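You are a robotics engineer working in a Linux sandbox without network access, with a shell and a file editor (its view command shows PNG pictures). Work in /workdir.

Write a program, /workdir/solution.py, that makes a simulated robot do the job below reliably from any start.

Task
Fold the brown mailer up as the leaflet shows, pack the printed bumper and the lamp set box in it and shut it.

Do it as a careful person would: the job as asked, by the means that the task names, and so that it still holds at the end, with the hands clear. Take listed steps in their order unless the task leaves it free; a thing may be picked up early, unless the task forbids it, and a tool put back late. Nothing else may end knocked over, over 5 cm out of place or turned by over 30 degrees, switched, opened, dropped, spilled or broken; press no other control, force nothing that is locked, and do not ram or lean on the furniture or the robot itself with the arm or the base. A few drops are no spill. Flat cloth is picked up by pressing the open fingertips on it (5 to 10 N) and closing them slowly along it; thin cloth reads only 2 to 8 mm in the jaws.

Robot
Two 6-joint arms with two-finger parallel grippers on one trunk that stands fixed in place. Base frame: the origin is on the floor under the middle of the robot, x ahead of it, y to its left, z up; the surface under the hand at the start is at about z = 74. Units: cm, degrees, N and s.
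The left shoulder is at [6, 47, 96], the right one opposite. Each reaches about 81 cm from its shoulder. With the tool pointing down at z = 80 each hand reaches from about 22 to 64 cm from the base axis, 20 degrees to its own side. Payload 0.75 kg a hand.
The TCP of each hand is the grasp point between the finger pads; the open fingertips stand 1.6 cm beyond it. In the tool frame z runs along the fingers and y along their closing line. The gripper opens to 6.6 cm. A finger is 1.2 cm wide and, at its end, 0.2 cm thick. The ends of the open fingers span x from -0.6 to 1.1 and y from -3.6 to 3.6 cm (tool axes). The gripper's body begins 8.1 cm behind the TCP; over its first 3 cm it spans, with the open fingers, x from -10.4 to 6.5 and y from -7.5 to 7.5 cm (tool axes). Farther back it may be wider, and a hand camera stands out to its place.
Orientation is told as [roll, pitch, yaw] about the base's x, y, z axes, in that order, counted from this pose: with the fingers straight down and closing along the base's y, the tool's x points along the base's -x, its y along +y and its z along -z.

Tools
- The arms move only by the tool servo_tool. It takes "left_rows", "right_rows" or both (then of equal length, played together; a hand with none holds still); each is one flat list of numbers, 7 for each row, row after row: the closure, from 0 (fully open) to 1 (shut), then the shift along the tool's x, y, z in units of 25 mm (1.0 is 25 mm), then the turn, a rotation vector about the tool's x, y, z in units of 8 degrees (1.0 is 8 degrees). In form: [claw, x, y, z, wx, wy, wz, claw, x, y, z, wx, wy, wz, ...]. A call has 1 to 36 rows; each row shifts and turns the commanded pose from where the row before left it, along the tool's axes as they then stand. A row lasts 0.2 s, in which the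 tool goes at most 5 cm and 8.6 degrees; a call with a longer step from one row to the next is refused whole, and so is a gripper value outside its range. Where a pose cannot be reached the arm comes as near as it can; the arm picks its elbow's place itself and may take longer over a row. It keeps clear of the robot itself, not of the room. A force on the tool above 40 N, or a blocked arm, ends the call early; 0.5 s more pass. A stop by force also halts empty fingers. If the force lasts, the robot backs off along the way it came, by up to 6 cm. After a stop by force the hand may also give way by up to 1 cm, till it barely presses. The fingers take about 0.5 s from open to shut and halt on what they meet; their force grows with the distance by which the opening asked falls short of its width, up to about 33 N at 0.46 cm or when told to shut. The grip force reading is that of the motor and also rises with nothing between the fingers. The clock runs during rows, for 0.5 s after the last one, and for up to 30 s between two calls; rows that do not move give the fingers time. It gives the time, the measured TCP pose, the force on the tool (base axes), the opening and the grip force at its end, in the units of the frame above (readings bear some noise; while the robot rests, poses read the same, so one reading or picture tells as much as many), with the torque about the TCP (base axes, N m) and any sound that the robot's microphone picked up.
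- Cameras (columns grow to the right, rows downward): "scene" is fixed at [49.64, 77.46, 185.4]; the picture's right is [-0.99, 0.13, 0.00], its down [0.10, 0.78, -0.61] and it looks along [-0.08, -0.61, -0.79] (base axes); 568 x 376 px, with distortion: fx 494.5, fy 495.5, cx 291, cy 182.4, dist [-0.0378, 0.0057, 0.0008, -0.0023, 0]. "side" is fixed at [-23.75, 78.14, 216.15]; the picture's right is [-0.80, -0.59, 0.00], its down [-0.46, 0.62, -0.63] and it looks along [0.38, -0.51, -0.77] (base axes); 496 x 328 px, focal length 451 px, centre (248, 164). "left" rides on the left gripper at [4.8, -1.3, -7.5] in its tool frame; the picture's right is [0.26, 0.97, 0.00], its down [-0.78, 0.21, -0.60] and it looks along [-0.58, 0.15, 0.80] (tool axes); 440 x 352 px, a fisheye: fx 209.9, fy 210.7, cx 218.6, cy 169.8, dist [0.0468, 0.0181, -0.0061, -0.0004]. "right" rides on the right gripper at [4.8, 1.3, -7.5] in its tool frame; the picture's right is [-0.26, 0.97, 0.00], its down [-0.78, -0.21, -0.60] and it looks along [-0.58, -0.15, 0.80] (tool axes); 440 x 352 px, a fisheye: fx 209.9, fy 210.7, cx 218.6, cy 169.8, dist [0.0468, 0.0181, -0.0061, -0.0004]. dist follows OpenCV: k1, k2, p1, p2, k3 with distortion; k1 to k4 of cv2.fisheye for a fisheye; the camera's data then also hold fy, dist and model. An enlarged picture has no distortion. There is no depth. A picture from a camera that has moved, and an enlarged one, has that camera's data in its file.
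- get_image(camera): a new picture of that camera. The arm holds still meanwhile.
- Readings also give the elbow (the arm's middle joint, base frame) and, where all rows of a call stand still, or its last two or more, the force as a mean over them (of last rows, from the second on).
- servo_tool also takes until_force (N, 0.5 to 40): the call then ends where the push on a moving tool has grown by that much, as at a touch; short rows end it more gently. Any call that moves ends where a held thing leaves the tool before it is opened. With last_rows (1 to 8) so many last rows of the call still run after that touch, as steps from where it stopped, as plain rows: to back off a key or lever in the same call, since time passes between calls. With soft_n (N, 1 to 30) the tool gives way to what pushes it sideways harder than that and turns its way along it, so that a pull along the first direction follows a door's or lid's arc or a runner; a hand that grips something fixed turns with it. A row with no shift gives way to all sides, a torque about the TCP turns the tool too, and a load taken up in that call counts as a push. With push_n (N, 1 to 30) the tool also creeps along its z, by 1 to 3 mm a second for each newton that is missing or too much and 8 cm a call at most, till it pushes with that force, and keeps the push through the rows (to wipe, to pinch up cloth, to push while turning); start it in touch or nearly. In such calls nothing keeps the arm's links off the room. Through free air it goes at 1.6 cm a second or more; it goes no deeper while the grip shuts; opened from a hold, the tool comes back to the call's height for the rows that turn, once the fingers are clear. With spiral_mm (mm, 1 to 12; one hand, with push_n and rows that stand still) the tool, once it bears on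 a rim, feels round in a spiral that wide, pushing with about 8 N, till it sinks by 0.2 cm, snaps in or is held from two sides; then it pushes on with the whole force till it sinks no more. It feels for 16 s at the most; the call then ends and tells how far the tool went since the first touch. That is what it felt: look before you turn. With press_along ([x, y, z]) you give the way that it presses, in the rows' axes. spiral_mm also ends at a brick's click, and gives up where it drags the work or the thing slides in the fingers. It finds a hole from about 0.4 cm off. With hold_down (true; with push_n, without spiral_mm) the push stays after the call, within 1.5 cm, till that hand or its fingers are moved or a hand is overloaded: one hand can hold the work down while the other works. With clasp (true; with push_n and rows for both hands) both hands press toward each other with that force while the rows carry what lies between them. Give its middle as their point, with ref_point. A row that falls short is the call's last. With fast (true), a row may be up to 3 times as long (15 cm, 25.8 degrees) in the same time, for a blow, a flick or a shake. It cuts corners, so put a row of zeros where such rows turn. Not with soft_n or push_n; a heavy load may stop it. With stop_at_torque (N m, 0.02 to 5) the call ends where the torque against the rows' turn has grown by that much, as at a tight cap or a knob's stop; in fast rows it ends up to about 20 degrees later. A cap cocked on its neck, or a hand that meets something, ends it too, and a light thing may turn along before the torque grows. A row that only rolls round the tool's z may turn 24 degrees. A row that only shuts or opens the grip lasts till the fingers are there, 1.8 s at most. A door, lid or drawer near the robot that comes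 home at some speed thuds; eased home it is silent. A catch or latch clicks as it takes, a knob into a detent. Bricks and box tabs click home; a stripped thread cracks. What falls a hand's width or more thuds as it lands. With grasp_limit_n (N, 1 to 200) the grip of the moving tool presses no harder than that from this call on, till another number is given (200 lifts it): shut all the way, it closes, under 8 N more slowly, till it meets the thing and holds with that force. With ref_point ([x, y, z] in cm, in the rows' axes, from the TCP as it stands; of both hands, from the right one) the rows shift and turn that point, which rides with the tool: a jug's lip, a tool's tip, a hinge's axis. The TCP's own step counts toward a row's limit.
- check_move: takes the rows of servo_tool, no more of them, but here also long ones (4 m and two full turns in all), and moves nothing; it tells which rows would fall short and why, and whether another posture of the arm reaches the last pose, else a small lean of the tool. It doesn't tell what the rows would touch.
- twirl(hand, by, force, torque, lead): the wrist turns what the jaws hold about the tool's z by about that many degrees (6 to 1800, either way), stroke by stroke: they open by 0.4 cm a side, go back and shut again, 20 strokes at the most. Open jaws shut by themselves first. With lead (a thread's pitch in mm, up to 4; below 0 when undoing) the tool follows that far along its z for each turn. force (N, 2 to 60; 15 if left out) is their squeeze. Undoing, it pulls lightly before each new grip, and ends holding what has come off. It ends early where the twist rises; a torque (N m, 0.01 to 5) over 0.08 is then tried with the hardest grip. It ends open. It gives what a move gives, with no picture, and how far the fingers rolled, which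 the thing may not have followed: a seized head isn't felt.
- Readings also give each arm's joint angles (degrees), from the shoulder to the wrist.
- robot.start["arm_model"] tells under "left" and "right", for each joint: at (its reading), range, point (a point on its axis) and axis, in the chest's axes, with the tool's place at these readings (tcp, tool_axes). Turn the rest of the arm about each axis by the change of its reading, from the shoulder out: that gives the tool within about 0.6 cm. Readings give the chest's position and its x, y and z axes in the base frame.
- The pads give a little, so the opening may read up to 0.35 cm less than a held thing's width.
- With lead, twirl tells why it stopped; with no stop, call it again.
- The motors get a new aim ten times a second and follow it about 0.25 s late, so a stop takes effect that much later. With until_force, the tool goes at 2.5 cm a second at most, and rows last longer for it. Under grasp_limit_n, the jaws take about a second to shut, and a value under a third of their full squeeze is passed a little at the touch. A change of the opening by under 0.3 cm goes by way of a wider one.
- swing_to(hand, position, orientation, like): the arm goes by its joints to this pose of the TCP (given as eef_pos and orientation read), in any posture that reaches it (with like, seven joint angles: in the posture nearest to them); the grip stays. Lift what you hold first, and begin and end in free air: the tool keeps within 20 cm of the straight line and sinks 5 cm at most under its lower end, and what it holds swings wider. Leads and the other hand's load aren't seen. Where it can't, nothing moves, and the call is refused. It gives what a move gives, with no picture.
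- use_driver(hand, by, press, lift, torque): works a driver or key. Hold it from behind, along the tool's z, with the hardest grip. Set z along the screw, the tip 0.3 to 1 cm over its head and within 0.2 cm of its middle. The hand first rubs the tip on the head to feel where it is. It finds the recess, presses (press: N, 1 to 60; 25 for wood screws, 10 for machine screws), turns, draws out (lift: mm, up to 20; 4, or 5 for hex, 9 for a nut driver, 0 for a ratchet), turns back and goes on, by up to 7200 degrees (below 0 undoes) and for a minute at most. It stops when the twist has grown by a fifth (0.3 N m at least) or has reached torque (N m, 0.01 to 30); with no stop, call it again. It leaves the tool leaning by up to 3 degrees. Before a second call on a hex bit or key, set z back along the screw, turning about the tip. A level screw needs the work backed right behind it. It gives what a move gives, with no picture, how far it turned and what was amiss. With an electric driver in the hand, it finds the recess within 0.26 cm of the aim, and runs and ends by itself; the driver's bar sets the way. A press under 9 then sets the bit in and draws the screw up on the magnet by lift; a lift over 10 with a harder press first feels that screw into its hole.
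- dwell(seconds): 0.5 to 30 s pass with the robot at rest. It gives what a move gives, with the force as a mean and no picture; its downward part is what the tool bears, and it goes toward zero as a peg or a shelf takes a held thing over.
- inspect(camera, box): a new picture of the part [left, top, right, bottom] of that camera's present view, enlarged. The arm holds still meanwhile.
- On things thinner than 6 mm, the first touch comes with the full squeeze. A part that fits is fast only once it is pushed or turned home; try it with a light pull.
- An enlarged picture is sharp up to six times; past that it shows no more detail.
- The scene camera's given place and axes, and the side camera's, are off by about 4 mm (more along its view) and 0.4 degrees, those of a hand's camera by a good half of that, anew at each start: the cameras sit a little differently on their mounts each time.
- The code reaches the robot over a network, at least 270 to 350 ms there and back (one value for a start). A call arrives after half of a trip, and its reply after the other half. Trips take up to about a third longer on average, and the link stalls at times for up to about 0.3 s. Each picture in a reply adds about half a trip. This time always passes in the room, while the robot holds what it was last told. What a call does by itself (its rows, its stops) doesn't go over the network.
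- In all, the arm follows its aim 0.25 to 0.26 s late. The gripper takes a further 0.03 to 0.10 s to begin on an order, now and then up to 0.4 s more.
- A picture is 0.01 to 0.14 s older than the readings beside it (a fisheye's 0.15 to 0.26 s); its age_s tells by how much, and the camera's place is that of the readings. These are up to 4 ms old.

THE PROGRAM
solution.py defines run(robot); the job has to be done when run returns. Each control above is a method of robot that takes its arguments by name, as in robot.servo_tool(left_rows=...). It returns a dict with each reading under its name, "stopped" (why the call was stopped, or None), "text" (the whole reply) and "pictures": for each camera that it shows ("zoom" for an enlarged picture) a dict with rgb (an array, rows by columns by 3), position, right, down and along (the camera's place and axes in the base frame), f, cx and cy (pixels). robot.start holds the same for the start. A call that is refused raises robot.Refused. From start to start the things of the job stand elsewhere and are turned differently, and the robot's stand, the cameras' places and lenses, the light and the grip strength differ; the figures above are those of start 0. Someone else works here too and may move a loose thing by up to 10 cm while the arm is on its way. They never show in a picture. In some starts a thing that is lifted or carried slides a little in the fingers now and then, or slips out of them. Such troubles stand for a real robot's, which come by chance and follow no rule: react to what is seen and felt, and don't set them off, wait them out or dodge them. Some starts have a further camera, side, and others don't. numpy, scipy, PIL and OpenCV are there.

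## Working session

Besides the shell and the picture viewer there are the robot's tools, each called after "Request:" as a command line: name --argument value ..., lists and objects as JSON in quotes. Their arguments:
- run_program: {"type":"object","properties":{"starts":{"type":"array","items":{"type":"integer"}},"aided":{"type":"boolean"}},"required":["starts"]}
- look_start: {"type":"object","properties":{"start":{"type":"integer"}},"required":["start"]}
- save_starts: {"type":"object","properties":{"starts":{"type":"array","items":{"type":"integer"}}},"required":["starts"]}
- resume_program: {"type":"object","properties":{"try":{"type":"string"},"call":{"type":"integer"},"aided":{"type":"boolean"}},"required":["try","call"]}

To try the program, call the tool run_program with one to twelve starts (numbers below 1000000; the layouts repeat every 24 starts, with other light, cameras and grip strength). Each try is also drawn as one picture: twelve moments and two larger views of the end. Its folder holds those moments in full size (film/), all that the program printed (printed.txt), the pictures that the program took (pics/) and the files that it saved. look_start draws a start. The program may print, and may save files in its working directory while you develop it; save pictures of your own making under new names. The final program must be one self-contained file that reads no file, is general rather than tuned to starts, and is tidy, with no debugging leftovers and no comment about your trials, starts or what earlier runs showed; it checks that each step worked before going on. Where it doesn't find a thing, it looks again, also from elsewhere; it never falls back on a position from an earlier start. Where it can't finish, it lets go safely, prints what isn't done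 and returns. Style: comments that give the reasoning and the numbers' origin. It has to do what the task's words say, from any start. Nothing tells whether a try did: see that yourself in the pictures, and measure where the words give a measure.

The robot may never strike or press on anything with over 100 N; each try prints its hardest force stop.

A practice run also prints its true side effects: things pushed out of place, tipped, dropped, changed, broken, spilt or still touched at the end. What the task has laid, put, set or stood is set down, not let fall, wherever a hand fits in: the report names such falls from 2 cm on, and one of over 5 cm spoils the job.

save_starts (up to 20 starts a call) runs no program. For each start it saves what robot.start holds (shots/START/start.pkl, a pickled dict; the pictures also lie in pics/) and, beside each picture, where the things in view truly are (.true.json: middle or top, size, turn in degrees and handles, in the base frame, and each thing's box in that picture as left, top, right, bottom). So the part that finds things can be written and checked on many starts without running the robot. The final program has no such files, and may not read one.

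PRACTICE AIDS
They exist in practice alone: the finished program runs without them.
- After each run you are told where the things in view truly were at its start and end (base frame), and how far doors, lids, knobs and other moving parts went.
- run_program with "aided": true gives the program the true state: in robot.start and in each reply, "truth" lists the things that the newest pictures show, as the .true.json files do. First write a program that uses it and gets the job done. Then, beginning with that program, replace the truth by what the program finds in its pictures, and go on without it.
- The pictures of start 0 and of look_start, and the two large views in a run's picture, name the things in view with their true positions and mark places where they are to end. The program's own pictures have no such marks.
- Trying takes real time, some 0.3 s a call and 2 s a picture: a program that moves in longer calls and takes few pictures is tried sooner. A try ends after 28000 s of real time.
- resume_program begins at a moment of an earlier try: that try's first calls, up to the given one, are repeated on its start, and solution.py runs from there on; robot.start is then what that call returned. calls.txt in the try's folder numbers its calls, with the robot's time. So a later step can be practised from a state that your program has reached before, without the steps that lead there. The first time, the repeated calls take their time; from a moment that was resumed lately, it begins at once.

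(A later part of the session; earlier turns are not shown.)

```bash
cd /workdir && sed -n '/MARK fold_ears/,$p' runs/068_start19/log.txt | cut -c1-200; grep -n "click" runs/068_start*/log.txt | cut -c1-200
```

```text
MARK fold_ears 210
   clock 420.7
211 nudge:3 |r 5.1,-10.3,12.3 e-0.1,-0.0,0.3 F-13,-6,5 w6.56 |box 0.4,-0.3 0
212 nudge:4 |r 1.2,-10.2,12.0 e0.1,0.1,0.0 F16,4,-8 w6.57 |box 0.4,-0.3 0 t1 B93 Lfe88
213 nudge:5 |r 3.5,-10.3,11.9 e0.0,0.0,-0.1 F-13,-4,6 w6.56 |box 0.4,-0.3 0 B89
214 nudge:6 |r 4.6,-17.0,12.0 e-0.1,0.0,-0.0 F14,3,-9 w6.56 |box 0.4,-0.3 0
   STATE B89 F87 Lbe100 Lfe88 Rbe100 Rfe100 Rt1 Rw2 (array([42.3, -1.8, 74.2]), 2.0, 0)
215 over:2 |r -4.0,-19.9,14.0 e-0.0,0.1,-0.0 F-0,-1,-9 w6.56 |box 0.4,-0.3 0 F87
216 inspect_side:1 |r 0.2,-20.0,12.8 e0.2,0.0,-0.2 F-14,-6,2 w6.56 |box 0.4,-0.3 0
217 look r ok q0.70 n29 m-0.1,0.2,0.0 r0.1,0.1,0.0 |box 0.4,-0.1 0.1
218 side_wall:7 |r -3.0,-20.2,14.4 e-0.2,-0.2,0.4 F7,4,-6 w6.56 |box 0.4,-0.2 0
219 lift_edge:12 |r -3.0,-18.8,0.5 e-0.2,0.1,0.3 F4,3,9 w6.56 |box 0.4,-0.2 -1
220 lift_edge:20 |r -3.1,-17.5,0.6 e0.1,-0.6,0.1 F-10,-14,5 w6.60 |box 0.4,-0.2 -1
221 lift_edge:20 |r -3.0,-17.5,0.6 e0.1,-1.0,-0.0 F-12,-19,5 w6.60 |box 0.4,-0.2 -1
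222 lift_edge:30 |r -3.2,-14.3,5.5 e-0.0,0.0,0.3 F-2,-2,-9 w6.56 |box 0.4,-0.2 0
223 lift_edge:31 |r -3.0,-17.7,0.9 e-0.2,0.1,0.1 F-11,-9,4 w6.56 |box 0.4,-0.2 0 Lfe86
224 lift_edge:32 |r -2.8,-14.4,4.0 e-0.0,-0.1,0.3 F-5,-5,-4 w6.56 |box 0.5,-0.2 0
   edge dy -0.03
225 side_wall:9 |r -2.9,-15.5,3.6 e-0.1,0.0,0.2 F13,11,-6 w0.04 |box 0.5,-0.2 0
226 side_wall:12 |r -2.8,-16.3,12.6 e0.0,-0.3,0.3 F1,2,-9 w3.97 |box 0.5,-0.2 -1
227 inspect_side:1 |r -0.1,-20.0,13.3 e-0.1,-0.0,0.3 F16,8,-2 w6.57 |box 0.5,-0.2 -1
228 look r ok q0.74 n29 m0.1,0.0,0.1 r0.5,0.4,0.2 |box 0.4,-0.0 -0.7
229 side_wall:7 |r -3.1,-20.2,14.0 e-0.3,-0.2,0.0 F10,5,-4 w6.57 |box 0.4,-0.0 -1
230 lift_edge:12 |r -2.8,-18.9,0.5 e-0.0,-0.1,0.3 F3,3,15 w6.58 |box 0.4,-0.0 -1
231 lift_edge:20 |r -3.0,-17.4,0.4 e0.2,-0.5,-0.0 F-12,-12,5 w6.60 |box 0.4,-0.0 -1
232 lift_edge:20 |r -3.0,-17.4,0.4 e0.2,-0.9,-0.1 F-13,-16,5 w6.60 |box 0.4,-0.0 -1
233 lift_edge:30 |r -2.8,-14.5,5.2 e0.3,-0.4,0.1 F-1,-5,-8 w6.60 |box 0.4,-0.0 0 Ri49 Rt14
234 lift_edge:31 |r -3.0,-17.8,0.6 e-0.2,-0.2,-0.2 F-11,-8,5 w6.57 |box 0.4,-0.0 0 Lfe85 Ri21 Rt0
235 lift_edge:32 |r -2.8,-14.6,3.6 e-0.0,-0.4,-0.0 F-6,-7,-4 w6.58 |box 0.4,-0.0 0 Ri46 Rt10
   edge dy -0.11
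236 side_wall:9 |r -2.8,-15.4,3.5 e0.0,0.1,0.1 F13,11,-0 w0.17 |box 0.4,-0.0 -1 Ri66 Ro5
237 side_wall:21 |r -2.8,-8.8,9.2 e-0.0,-0.2,0.2 F-14,-16,5 w0.18 |box 0.4,-0.0 -1 Ri10 Ro87 Rt-2
238 side_wall:26 |r -0.6,-11.0,6.0 e0.4,-0.7,0.2 F-11,-15,10 w3.52 |box 0.4,-0.0 -1 Ri67 Ro45 Rt12
   STOP 239 stopped in row 3 (right hand): the held thing left the tool; the commanded pose is now the measured one []
240 side_wall:27 |r -0.3,-8.9,6.8 e0.6,-0.3,0.7 F-9,-13,13 w3.02 |box 0.5,0.1 0 Ri35 Ro73 Rt3
240 side_wall:27 |r -0.3,-8.9,6.8 e0.6,-0.3,0.7 F-9,-13,13 w3.02 |box 0.5,0.1 0
241 side_wall:28 |r -0.5,-10.5,6.2 e0.4,-0.4,0.4 F15,10,1 w0.31 |box 0.5,0.1 0 Ri12 Rt-2
242 side_wall:33 |r -0.5,-11.5,5.7 e0.4,-0.4,0.4 F-12,-16,8 w0.34 |box 0.5,0.1 0 Ri26 Ro61 Rt6
243 side_wall:33 |r -0.5,-12.5,5.0 e0.4,-0.4,0.2 F-10,-17,7 w0.41 |box 0.5,0.1 0 Ri40 Ro49 Rt13
244 side_wall:33 |r -0.5,-13.4,4.1 e0.4,-0.5,0.1 F-10,-16,5 w0.45 |box 0.5,0.1 0 Ri55 Ro38 Rt19
246 side_wall:35 |r -1.0,-12.6,3.6 e-0.1,-0.2,-0.3 F14,15,-6 w3.04 |box 0.5,0.1 0 Lfe84 Ri38 Ro42 Rt8
247 side_wall:36 |r -2.9,-20.6,12.1 e-0.1,0.1,-0.1 F13,9,-4 w3.46 |box 0.5,0.1 0 Ri33
248 roll:8 |r -1.5,-10.6,6.6 e-0.1,-0.5,-0.1 F-12,-11,3 w3.19 |box 0.5,-0.0 0 Ri35 Ro87
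249 roll:13 |r -1.4,-9.8,6.4 e0.0,-0.9,-0.1 F-15,-20,6 w2.70 |box 0.6,-0.0 0 Rbe111 Rfe107 Ro91 Rt15
250 roll:13 |r -1.0,-9.0,6.2 e0.3,-0.7,0.5 F-13,-16,14 w2.32 |box 0.7,0.2 1 B87 Lfe81 Rbe132 Rfe117 Rt54
251 roll:13 |r -1.0,-8.7,5.9 e0.4,-0.5,1.0 F-16,-19,20 w2.09 |box 0.7,0.2 1 F85 Ri13 Rt84
   STOP 252 stopped in row 2 (right hand): the force on the tool passed its limit at 40 N (the readings are from after the stop); the commanded pose is now the measured one []
   TEXT 252 stops so far: 1, the hardest at 40 N
252 roll:13 |r -0.9,-8.5,6.1 e0.0,0.0,0.0 F2,0,5 w2.16 |box 0.8,0.3 1 Ri17 Rt81
253 roll:19 |r -1.3,-8.6,7.3 e0.1,-0.1,-0.2 F-11,-16,2 w0.02 |box 0.8,0.2 0 Rbe100 Rfe100 Ri35 Ro66 Rt54
254 roll:22 |r -0.2,-8.4,7.2 e-0.2,0.1,-0.1 F13,15,-4 w0.02 |box 0.8,0.2 0 Ri41 Ro61 Rt58
255 roll:23 |r -0.1,-8.4,6.2 e-0.1,0.1,0.6 F-7,-7,14 w0.02 |box 0.8,0.2 0 Ri48 Ro58 Rt69
256 roll:24 |r -1.4,-15.7,9.1 e-0.0,0.3,0.1 F14,11,-4 w2.97 |box 0.8,0.2 0 Ri33 Ro52 Rt45
257 roll:27 |r -1.4,-7.7,5.7 e0.1,-0.1,-0.0 F-12,-13,3 w3.49 |box 0.9,0.3 0 Rfe103 Ri46 Ro80 Rt61
258 roll:13 |r -1.3,-8.9,6.6 e0.0,0.1,0.1 F-2,-3,-10 w2.81 |box 0.9,0.2 0 Rfe100 Ri40 Ro74 Rt57
259 roll:13 |r -1.3,-8.0,6.7 e0.1,0.4,1.0 F-12,-12,11 w2.38 |box 0.9,0.2 0 Ri33 Ro80 Rt62
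260 roll:13 |r -1.3,-7.3,6.6 e0.1,0.9,1.7 F-11,-9,18 w2.12 |box 0.9,0.2 0 Ro87 Rt76
261 roll:19 |r -1.5,-8.4,7.6 e-0.1,0.1,0.1 F-11,-14,2 w0.00 |box 0.9,0.2 0 Ri38 Ro61 Rt53
262 roll:22 |r -0.0,-8.4,7.1 e-0.0,0.1,-0.2 F14,15,-5 w0.00 |box 0.9,0.2 0 Ri43 Ro57 Rt60
263 roll:23 |r 0.1,-8.2,6.2 e0.1,0.3,0.6 F2,4,15 w0.00 |box 0.9,0.2 0 Rfe102 Ri49 Ro55 Rt69
264 roll:24 |r -1.5,-15.7,9.0 e-0.1,0.3,0.0 F14,10,-4 w2.92 |box 0.8,0.1 0 Rfe100 Ri33 Ro52 Rt45
265 roll:27 |r -1.4,-7.8,5.7 e0.1,-0.1,-0.0 F-11,-12,2 w3.44 |box 0.9,0.2 0 Rfe103 Ri46 Ro80 Rt61
266 roll:13 |r -1.4,-8.8,6.4 e-0.1,0.2,-0.0 F-2,-3,-8 w2.80 |box 0.8,0.1 0 Rfe100 Ri41 Ro75 Rt58
267 roll:13 |r -1.3,-7.9,6.6 e0.1,0.4,0.9 F-13,-11,14 w2.36 |box 0.9,0.2 0 Ri33 Ro82
268 roll:13 |r -1.3,-7.4,6.6 e0.1,0.8,1.6 F-13,-9,18 w2.20 |box 0.9,0.2 0 Ro89
269 roll:19 |r -1.4,-8.4,7.5 e-0.0,0.1,-0.0 F-13,-14,1 w0.01 |box 0.9,0.2 0 Ri40 Ro58 Rt56
270 roll:22 |r -0.2,-8.4,7.2 e-0.2,0.1,-0.1 F13,14,-4 w0.01 |box 0.9,0.2 0 Ri43 Ro56 Rt60
271 roll:23 |r 0.1,-8.3,6.2 e0.1,0.2,0.6 F-0,3,14 w0.01 |box 0.9,0.2 0 Rfe102 Ri49 Ro53 Rt69
272 roll:24 |r -1.5,-15.8,9.3 e-0.1,0.2,0.3 F14,10,-3 w3.00 |box 0.9,0.1 0 Rfe99 Ri33 Ro52 Rt45
273 roll:27 |r -1.5,-7.7,5.7 e0.0,0.0,0.0 F-11,-12,4 w3.41 |box 0.9,0.2 0 Rfe102 Ri45 Ro81 Rt61
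UNFINISHED the right side wall has not clicked home
   STATE B87 F86 Lbe100 Lfe81 Rbe101 Rfe102 Ri45 Ro81 Rt61 Rw1 (array([42.9, -1.7, 74.1]), 2.0, 0)
   TEXT 274 3.21 times; it has an f, cx and cy of its own
275 let_go:4 |l -5.0,3.4,2.7 e-0.1,-0.1,0.0 F2,-2,-2 w2.95 |box 0.9,0.3 0 F83 Rfe100
276 withdraw:6 |l -5.2,3.6,11.0 e-0.3,0.1,-0.0 F-1,1,-9 w2.95 |box 0.9,0.3 0
277 withdraw:6 |r -1.6,-7.6,10.3 e-0.1,-0.1,-0.7 F-1,-3,-10 w3.40 |box 0.7,1.2 -1 Ri33 Ro52 Rt45
runs/068_start1/log.txt:266:   TEXT 249 heard: click
runs/068_start1/log.txt:324:   TEXT 301 heard: click
runs/068_start11/log.txt:288:   TEXT 266 heard: click
runs/068_start11/log.txt:371:UNFINISHED the left side wall has not clicked home
runs/068_start15/log.txt:275:   TEXT 264 heard: click
runs/068_start15/log.txt:337:   TEXT 319 heard: click
runs/068_start17/log.txt:260:   TEXT 243 heard: click
runs/068_start17/log.txt:317:   TEXT 295 heard: click
runs/068_start19/log.txt:289:UNFINISHED the right side wall has not clicked home
runs/068_start2/log.txt:277:   TEXT 260 heard: click
runs/068_start2/log.txt:342:   TEXT 316 heard: click
runs/068_start20/log.txt:246:   TEXT 231 heard: click
runs/068_start20/log.txt:302:   TEXT 282 heard: click
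runs/068_start3/log.txt:262:   TEXT 248 heard: click
runs/068_start3/log.txt:321:   TEXT 301 heard: click
runs/068_start4/log.txt:302:   TEXT 285 heard: click
runs/068_start4/log.txt:365:   TEXT 340 heard: click
runs/068_start9/log.txt:259:   TEXT 244 heard: click
runs/068_start9/log.txt:317:   TEXT 296 heard: click
```

```bash
cd /workdir && cat dev/devlib.py dev/bot.py dev/r1.py dev/mock.py; cat dev/r3.py; cat res.sh
```

```text
# ---------------------------------------------------------------- dev only
from scipy.spatial import cKDTree
import sys
SHORT={'front wall':'F','back wall':'B','lid':'lid','tuck flap':'tuck'}
for s_ in('left','right'):
    for a_,b_ in(('front ear','fe'),('back ear','be'),('outer wall','o'),('wall top','t'),('inner wall','i'),('lid wing','w')): SHORT[s_+' '+a_]=s_[0].upper()+b_
def _grid(xs,ys,ds,st=1.2):
    g=[np.linspace(a,b,max(2,int(np.ceil(abs(b-a)/st))+1)) for a,b in(xs,ys,ds)]
    G=np.stack(np.meshgrid(*g,indexing='ij'),-1); m=np.ones(G.shape[:3],bool); m[1:-1,1:-1,1:-1]=0
    return G[m]*[1,1,-1]
BODYP={'rail':np.r_[_grid((-2.2,2.0),(-7.5,7.5),(9,11.5)),_grid((-3.3,3.3),(-3.5,3.5),(9,11.5))],'cam':_grid((4.1,6.5),(-2.5,2.5),(8.7,11)),
       'big':np.r_[_grid((-10.9,-6.5),(-2.5,2.5),(10.5,15.5)),_grid((-6.5,-3),(-2,2),(13,15.5))],'wrist':_grid((-3,3),(-3,3),(11.5,23),1.5)}
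def hand_pts(h,tip,R,gap):
    o={k:tip+v@R.T for k,v in BODYP.items()}
    f=[(x,s*(gap/2+y),-d) for d in np.arange(3,9.1,1) for s in(1,-1) for x in np.linspace(-min(3,.55+.38*d),min(3,.55+.28*d),4) for y in(.087*d,min(2.6,.2+.43*d))]
    o['fing']=tip+np.array(f)@R.T
    q,_=ik(h,tip,R); az,up=np.radians([-SIDE[h]*q[0],q[1]+11.31]); E=np.array([6,47*SIDE[h],96])+UPPER*np.array([np.sin(up)*np.cos(az),np.sin(up)*np.sin(az),np.cos(up)])
    W=tip-R@TIP-HAND*R[:,2]; u=unit(W-E); a=unit(np.cross(u,[0,0,1])); c=np.cross(u,a)
    o['arm']=np.array([E+(W-E)*t+2.8*(a*np.cos(k)+c*np.sin(k)) for t in np.linspace(0,1,12) for k in np.arange(6)*1.047])
    return o
def panel_pts(A):
    g=lambda k:A.get(k,0.)
    def rect(T,x0,x1,y0,y1,keep=None):
        p=_grid((x0,x1),(y0,y1),(0,0),0.9)
        if keep: p=p[keep(p)]
        return p@T[0].T+T[1]
    def hinge(T,ax,pt,a):
        R=Rot.from_rotvec(np.radians(a)*np.array(ax,float)).as_matrix(); pt=np.array(pt,float); return T[0]@R,T[0]@(pt-R@pt)+T[1]
    I=(np.eye(3),np.array([0,0,.15])); F=hinge(I,(0,1,0),(-5.15,0,0),g('F')); B=hinge(I,(0,-1,0),(5.15,0,0),g('B')); L=hinge(B,(0,-1,0),(10.93,0,0),g('lid')); K=hinge(L,(0,-1,0),(20.9,0,0),g('tuck'))
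    o={'F':rect(F,-10.92,-5.15,-8.5,8.5),'B':rect(B,5.15,10.93,-8.5,8.5),'lid':rect(L,10.93,20.9,-7.7,7.7),'tuck':rect(K,20.9,26,-7.5,7.5)}
    for n,s in(('L',1),('R',-1)):
        o[n+'fe']=rect(hinge(F,(s,0,0),(0,8.5*s,0),g(n+'fe')),-10.7,-5.5,8.5*s,13*s); o[n+'be']=rect(hinge(B,(s,0,0),(0,8.5*s,0),g(n+'be')),5.5,10.7,8.5*s,13*s)
        o[n+'w']=rect(hinge(L,(s,0,0),(0,7.7*s,0),g(n+'w')),11.2,20.5,7.7*s,12*s,lambda p:abs(p[:,1])-7.7<(p[:,0]-11)*.9)
        O=hinge(I,(s,0,0),(0,8.82*s,0),g(n+'o')); T=hinge(O,(s,0,0),(0,14.63*s,0),g(n+'t')); N=hinge(T,(s,0,0),(0,15.31*s,0),g(n+'i'))
        o[n+'o']=rect(O,-5.15,5.15,8.82*s,14.63*s); o[n+'i']=rect(N,-4.9,4.9,15.31*s,20.9*s)
    return o
class Dev:
    """mixin: logs, truth, clearance"""
    def __init__(s,robot):
        s.log=open('log.txt','a'); s.ang={}; s.n=0; s.true=None; s.items={}; s.tag=''; s.quiet=False; s.warn=[]; s.told=set(); s.mock=type(robot).__name__=='M'; s.shown={}
        s.cams=dict(robot.start.get('pictures',{})); super().__init__(robot); s.take(robot.start); s.shown=dict(s.ang)
    def L(s,*a): print(*a,file=s.log,flush=True)
    def take(s,r):
        tr=r.get('truth',[])
        if isinstance(tr,dict): tr=tr['things']
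        for t in tr:
            n=t['name'].replace('brown mailer ','')
            if n in SHORT: s.ang[SHORT[n]]=t['now']
            elif t['name']=='brown mailer': s.true=(np.array(t['centre']),(t['yaw']+90+180)%360-180,t['tilt'])
            else: s.items[n]=t
    def sync(s):
        if s.true is not None: s.origin=np.r_[s.true[0][:2],TABLE]; s.heading=s.true[1]
    def call(s,name,**k):
        r=super().call(name,**k); s.n+=1; s.take(r)
        if r.get('stopped') or 'short' in r.get('text',''): s.L('   STOP',s.n,r.get('stopped'),[l[:200] for l in r['text'].split('\n') if 'short' in l])
        for l in r.get('text','').split('\n'):
            if l and not l.startswith(('clock','left_','right_','chest','stopped','truth')) and l[:25] not in s.told: s.L('   TEXT',s.n,l[:250]); s.told|={l[:25]}-{l[:25]*('heard' in l or 'click' in l and not s.mock or 'force' in l)}
        return r
    def follow(s,steps,**k):
        f=sys._getframe(1)
        while f.f_code.co_name in('follow','move','go','both','step','carry','<genexpr>'): f=f.f_back
        tag=f'{f.f_code.co_name}:{f.f_lineno-f.f_code.co_firstlineno}'
        w=[]; N=len(next(iter(steps.values()))); hh=(99,''); tb=(99,'')
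        for h in steps:
            Q=[ik(h,*s.pose(h,g)) for g in steps[h]]; q=np.array([x[0] for x in Q]); d=max(x[1] for x in Q)
            if d>59.8 or abs(q[:,5]).max()>168 or abs(q[:,3]).max()>168 or q[:,1].max()>68 or q[:,4].min()<8 or q[:,4].max()>122 or q[:,2].max()>165: w.append(f'IK {h[0]} d{d:.1f} {q.min(0).round().astype(int).tolist()} {q.max(0).round().astype(int).tolist()}')
        for i in sorted(set(range(0,N,2 if s.mock else 99))|{N-1}):
            Pn={}
            for h in SIDE:
                g=steps[h][i] if h in steps else s.goal[h]; Pn[h]=hand_pts(h,*s.pose(h,g),g[7])
            nm={h:np.concatenate([[k_]*len(v) for k_,v in Pn[h].items()]) for h in SIDE}; A={h:np.vstack(list(Pn[h].values())) for h in SIDE}
            d,j=cKDTree(A['left']).query(A['right'],distance_upper_bound=4); m=d.argmin()
            if d[m]<hh[0]: hh=(d[m],f"{nm['left'][j[m]]}/{nm['right'][m]}@{i}/{N}")
            for h in steps:
                m=A[h][:,2].argmin()
                if nm[h][m]!='fing' and A[h][m,2]-TABLE<tb[0]: tb=(A[h][m,2]-TABLE,h[0]+nm[h][m])
        if hh[0]<2.2: w.append(f'HH {hh[0]:.1f} {hh[1]}')
        if tb[0]<1.0: w.append(f'TB {tb[0]:.1f} {tb[1]}')
        if s.true is not None:
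            pp=panel_pts(s.ang); Rb=rot('Z',s.true[1]); ob=np.r_[s.true[0][:2],TABLE]
            pn=np.concatenate([[n]*len(p) for n,p in pp.items()]); T=cKDTree(np.vstack(list(pp.values()))); worst={}
            for i in sorted(set(range(0,N,2 if s.mock else 4))|{N-1}):
                for h in steps:
                    for k_,v in hand_pts(h,*s.pose(h,steps[h][i]),steps[h][i][7]).items():
                        pl=np.maximum(v[:,0]-17.5,v[:,2]-84).min()
                        if pl<1: worst[h[0]+k_+'~plat']=min(worst.get(h[0]+k_+'~plat',(9,0)),(pl,i))
                        if k_=='fing': continue
                        d,j=T.query((v-ob)@Rb,distance_upper_bound=3); m=d.argmin()
                        if d[m]<0.9: n=f'{h[0]}{k_}~{pn[j[m]]}'; worst[n]=min(worst.get(n,(9,0)),(d[m],i))
            w+=[f'{n} {d:.1f}@{i}/{N}' for n,(d,i) in worst.items()]
        ok=super().follow(steps,**k)
        if tag or w or not ok or any(abs(v-s.shown.get(k,0))>3 for k,v in s.ang.items()): s.status(tag,list(steps),w)
        return ok
    def status(s,tag,hands=(),w=()):
        r=s.reply; t=f"{s.n} {tag}"; f=lambda v,n=1:','.join(f'{x:.{n}f}' for x in v)
        for h in hands:
            p,R=s.read(h); Z=rot('Z',-s.heading)
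            t+=f" |{h[0]} {f(s.local(p))} e{f(Z@(p-s.goal[h][:3]))} F{f(Z@r[h+'_contact_force'],0)} w{r[h+'_width']:.2f}"
        if s.true is not None:
            t+=f" |box {f(s.local(s.true[0])[:2])} {s.true[1]-s.heading:.0f}"+(f" t{s.true[2]}" if s.true[2] else '')
            t+=''.join(f' {k}{v:.0f}' for k,v in sorted(s.ang.items()) if abs(v-s.shown.get(k,0))>1.4)
            s.shown.update({k:v for k,v in s.ang.items() if abs(v-s.shown.get(k,0))>1.4})
        s.L(t+(' !! '+'; '.join(w) if w else ''))
    def state(s): s.L('   STATE',' '.join(f'{k}{v:.0f}' for k,v in sorted(s.ang.items()) if abs(v)>.9),s.true)
    def zoom(s,cam,p,half):
        if cam not in s.cams:
            try: s.cams[cam]=s.call('get_image',camera=cam)['pictures'][cam]
            except Exception: return
        c=s.cams[cam];d=s.world(p)-c['position'];z=d@c['along']
        u=c['cx']+c['f']*(d@c['right'])/z;v=c['cy']+c['f']*(d@c['down'])/z;w=half*c['f']/z
        H,Wd=c['rgb'].shape[:2]
        r=s.call('inspect',camera=cam,box=[int(max(0,u-1.5*w)),int(max(0,v-w)),int(min(Wd,u+1.5*w)),int(min(H,v+w))])
        cv2.imwrite(f'z{s.n:03d}.png',r['pictures']['zoom']['rgb'][:,:,::-1])
    def pic(s,cam):
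        r=s.call('get_image',camera=cam); cv2.imwrite(f'z{s.n:03d}.png',r['pictures'][cam]['rgb'][:,:,::-1])
class Bot(Dev,Job):
    def lag(s,h):
        return np.array([0,1.5,.45]) if s.mock else super().lag(h)
    def width(s,h): return s.mw if s.mock else super().width(h)
    mw=.5; mi={BUMPER:([23,23,75],26),LAMP:([36.4,-25.1,75],-59)}
    def park(s,it,*a): super().park(it,*a); s.mi[it]=([52,23*SIDE[HAND_FOR[it]],75],90)
    def lift_edge(s,*a):
        r=super().lift_edge(*a); s.L('   edge dy',round(r,2)); return 0 if s.mock else r
    def match(s,h,picture):
        return (.8,50) if s.mock else super().match(h,picture)
    def look(s,h,picture):
        if s.mock:
            s.robot.r['truth'][0].update(centre=[*s.origin[:2],74.1],yaw=s.heading-90); s.take(s.robot.r); return True
        import pickle; pickle.dump((h,picture,{k:v for k,v in s.reply.items() if k not in('pictures','truth')},s.dump(),s.true),open(f'look{s.n:03d}{h[0]}.pkl','wb'))
        ok=super().look(h,picture); m,q,n,v=View.seen; f=lambda v,n=1:','.join(f'{x:.{n}f}' for x in v)
        s.L(f"{s.n} look {h[0]} {'ok' if ok else 'BAD'} q{q:.2f} n{n} m{f(m[:3])} r{f(np.degrees(m[3:]))}"+(f" |box {f(s.local(s.true[0])[:2])} {wrap(s.true[1]-s.heading):.1f}" if s.true else ''))
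        im=v.cam['rgb'][:,:,::-1].copy(); Ln=s.lines
        for p,c in zip(v.project(Ln[:,:3]),Ln[:,9]): cv2.circle(im,(int(p[0]*4+.5),int(p[1]*4+.5)),5,(255,0,0) if c else (0,0,255),-1,cv2.LINE_AA,2)
        cv2.imwrite(f'l{s.n:03d}{h[0]}.jpg',im)
        return ok
    gauge=None
    def dump(s): return {k:getattr(s,k) for k in('origin','heading','error','doubt','lying','standing','tray','goal','sent','slack','ang','place') if hasattr(s,k)}
    def load(s,blob):
        import pickle,base64
        for k,v in pickle.loads(base64.b64decode(blob)).items(): setattr(s,k,v)
        if s.mock:
            for h in SIDE: p,R=s.sent[h]; s.robot.r[h+'_eef_pos']=p-R@TIP; s.robot.r[h+'_orientation']=Rot.from_matrix(R@DOWN).as_euler('xyz',degrees=True)
        s.shown=dict(s.ang)
    def in_sight(s,v): r=super().in_sight(v); s.lines=placed(r,s.origin,s.heading); return r
    def save(s,name):
        import pickle; s.L('MARK',name,s.n); pickle.dump(s.dump(),open(name+'.pkl','wb'))
    def fake(s,**k):
        if s.mock: s.ang.update(k)
    def find_item(s,it):
        r=super().find_item(it); t=s.items.get(it)
        s.L(s.n,'found',it,np.round(r[0][:2],1),round(r[1]),t and (t['centre'],t['yaw'])); return r
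    def lift_item(s,it,*a):
        s.mw=SIZE[it][1]-.15; r=super().lift_item(it,*a); s.L(s.n,'lifted',it,r,s.width(HAND_FOR[it])); return r
    def withdraw(s,h): s.mw=.5; super().withdraw(h)
    def press(s,h,n): super().press(h,n); s.status('pressed',[h])
    def is_shut(s,h):
        r=super().is_shut(h); s.L(s.n,'is_shut',r); s.state(); return r or s.mock
    def packed(s,it):
        r=super().packed(it); s.L(s.n,'packed',it,r); s.where(); return r
    def refresh(s,*h,**k):
        r=super().refresh(*h,**k)
        if not r: s.L(s.n,'REFRESH FAILED')
        return r
    def wall(s,*e): super().wall(*e); s.state()
    def ear(s,h,e): super().ear(h,e); s.fake(**{h[0].upper()+NAME[e][0]+'e':100})
    def side_wall(s,h): s.state(); super().side_wall(h); s.state(); s.fake(**{h[0].upper()+k:90 for k in'oti'})
    def wing(s,h): super().wing(h); s.fake(**{h[0].upper()+'w':100})
    def tuck(s,h): super().tuck(h); s.fake(lid=-35,tuck=58); s.state()
    def close(s): s.fake(lid=0,tuck=0,Lw=0,Rw=0,B=0); super().close()
    def where(s):
        for n,t in s.items.items():
            if n in('printed bumper','lamp set box'): s.L('   ITEM',n,s.local(t['centre']).round(1),round(wrap(t['yaw']-s.heading)),t['tilt'])
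    def shot(s,h,pose=None):
        import pickle
        if pose is not None: s.go(h,[pose],20,80)
        if s.mock: return
        picture=s.call('get_image',camera=h)['pictures'][h]
        pickle.dump((h,picture,{k:v for k,v in s.reply.items() if k not in('pictures','truth')},s.dump(),s.true),open(f'look{s.n:03d}.pkl','wb'))
        cv2.imwrite(f's{s.n:03d}.jpg',picture['rgb'][:,:,::-1])
_reg=View.register
def reg_(v,*a):
    r=_reg(v,*a); View.seen=r[0],r[2],r[3],v; return r
View.register=reg_
_spot=View.spot
def spot_(v,it,c,reach):
    if type(BOT.robot).__name__=='M':
        if reach<10: return .9,BOT.origin,90.
        if reach<20: return .9,np.array(c),BOT.la
        c,a=BOT.mi[it]; BOT.la=a; return .9,np.array(c,float),a
    r=_spot(v,it,c,reach); t=BOT.items.get(it)
    BOT.L(BOT.n,'spot',it[:7],f'r{reach} {r[0]:.2f}',t and ((r[1]-t['centre'])[:2].round(1),round(wrap(2*(r[2]-t['yaw']))/2)))
    if reach<20: cv2.imwrite(f's{BOT.n:03d}.jpg',v.cam['rgb'][:,:,::-1])
    return r
View.spot=spot_
STAGES=['prepare','raise_walls','fold_ears','roll_sides','fold_lid','pack_both','close']
def stages(b,names):
    global BOT; BOT=b
    try:
        for n in names:
            if n=='raise_walls': b.fake(F=85,B=85) if 0 else 0
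            getattr(b,n)(); b.state(); b.save(n); b.L('   clock',b.reply['clock'])
        b.zoom('scene',(0,0,5),14); b.state(); b.where(); b.L('DONE')
    except Unfinished as e: b.L('UNFINISHED',e); b.state(); b.zoom('scene',(0,0,5),14); b.let_go()
def run(robot):
    stages(Bot(robot),STAGES)
# kinematic stand-in: python3 dev/mock.py [start]  (runs solution.py, perfect arms, box fixed)
import sys,os,pickle,json,glob,numpy as np
from scipy.spatial.transform import Rotation as Rot
n=sys.argv[1] if len(sys.argv)>1 else '6'
st=pickle.load(open(f'/workdir/shots/{n}/start.pkl','rb')); D=np.diag([-1.,1,-1])
class M:
    Refused=RuntimeError
    def __init__(s):
        s.start=st; s.r={k:v for k,v in st.items() if k!='pictures'}; s.r['truth']=[{'name':'brown mailer','centre':[float(os.environ.get('CX',36)),0,74.1],'yaw':-90,'tilt':0}]; st['truth']=s.r['truth']; s.r['truth'][0]['centre'][1]=float(os.environ.get('CY',0)); s.r['text']='click'; s.r['stopped']=None; s.t=0
    def servo_tool(s,**k):
        for h in('left','right'):
            if h+'_rows' not in k: continue
            p=np.array(s.r[h+'_eef_pos'],float); R=Rot.from_euler('xyz',s.r[h+'_orientation'],degrees=True).as_matrix()@D
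            rows=np.array(k[h+'_rows']).reshape(-1,7); assert len(rows)<=36
            for w in rows:
                assert np.linalg.norm(w[1:4])<=2.0 and np.linalg.norm(w[4:])<=1.075,w
                p=p+R@w[1:4]*2.5; R=R@Rot.from_rotvec(np.radians(w[4:]*8)).as_matrix()
            s.r[h+'_eef_pos']=p; s.r[h+'_orientation']=Rot.from_matrix(R@D).as_euler('xyz',degrees=True); s.r[h+'_width']=6.6*(1-w[0])
        return dict(s.r)
    def dwell(s,**k): return dict(s.r)
    def swing_to(s,hand,position,orientation,**k): s.r[hand+'_eef_pos']=position; s.r[hand+'_orientation']=orientation; return dict(s.r)
    def get_image(s,camera): return dict(s.r,pictures=st['pictures'])
    def inspect(s,camera,box): return dict(s.r,pictures={'zoom':st['pictures']['scene']})
src=open('/workdir/solution.py').read(); os.makedirs('/tmp/mock',exist_ok=True); os.chdir('/tmp/mock')
for f in glob.glob('*'): os.remove(f)
g={}; exec(compile(src,'solution.py','exec'),g); m=M()
for kv in os.environ.get('ANG','').split():
    k,v=kv.split('='); m.r['truth'].append({'name':{b:a for a,b in g['SHORT'].items()}[k],'now':float(v)})
for h in('left','right'):
    if os.environ.get('UP'): m.r[h+'_eef_pos']=st[h+'_eef_pos']=[35,22 if h=='left' else -18,90]
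g['run'](m)
for l in open('log.txt'):
    if '!!' in l: print(l.split('|')[0],l.split('!!')[1],end='')
def run(robot):
    b=Bot(robot); b.load(BLOB); b.gauge=np.array([0,-.05]); b.state()
    b.flap('right'); b.fake(Ro=90,Rt=90,Ri=90); b.state()
    b.ungrab('left'); b.gaugeup(); b.grab('right',1,42); b.flap('left'); b.state(); b.zoom('scene',(0,0,5),14); b.save('flap2')
    if not b.mock and b.ang['Li']<70: return
    rest(b)
# res.sh run mark script
python3 -c "
import base64;print('BLOB=%r'%base64.b64encode(open('runs/$1/$2.pkl','rb').read()).decode())" > /tmp/blob.py
sh mk.sh /tmp/blob.py dev/rest.py $3; python3 dev/mock.py
```

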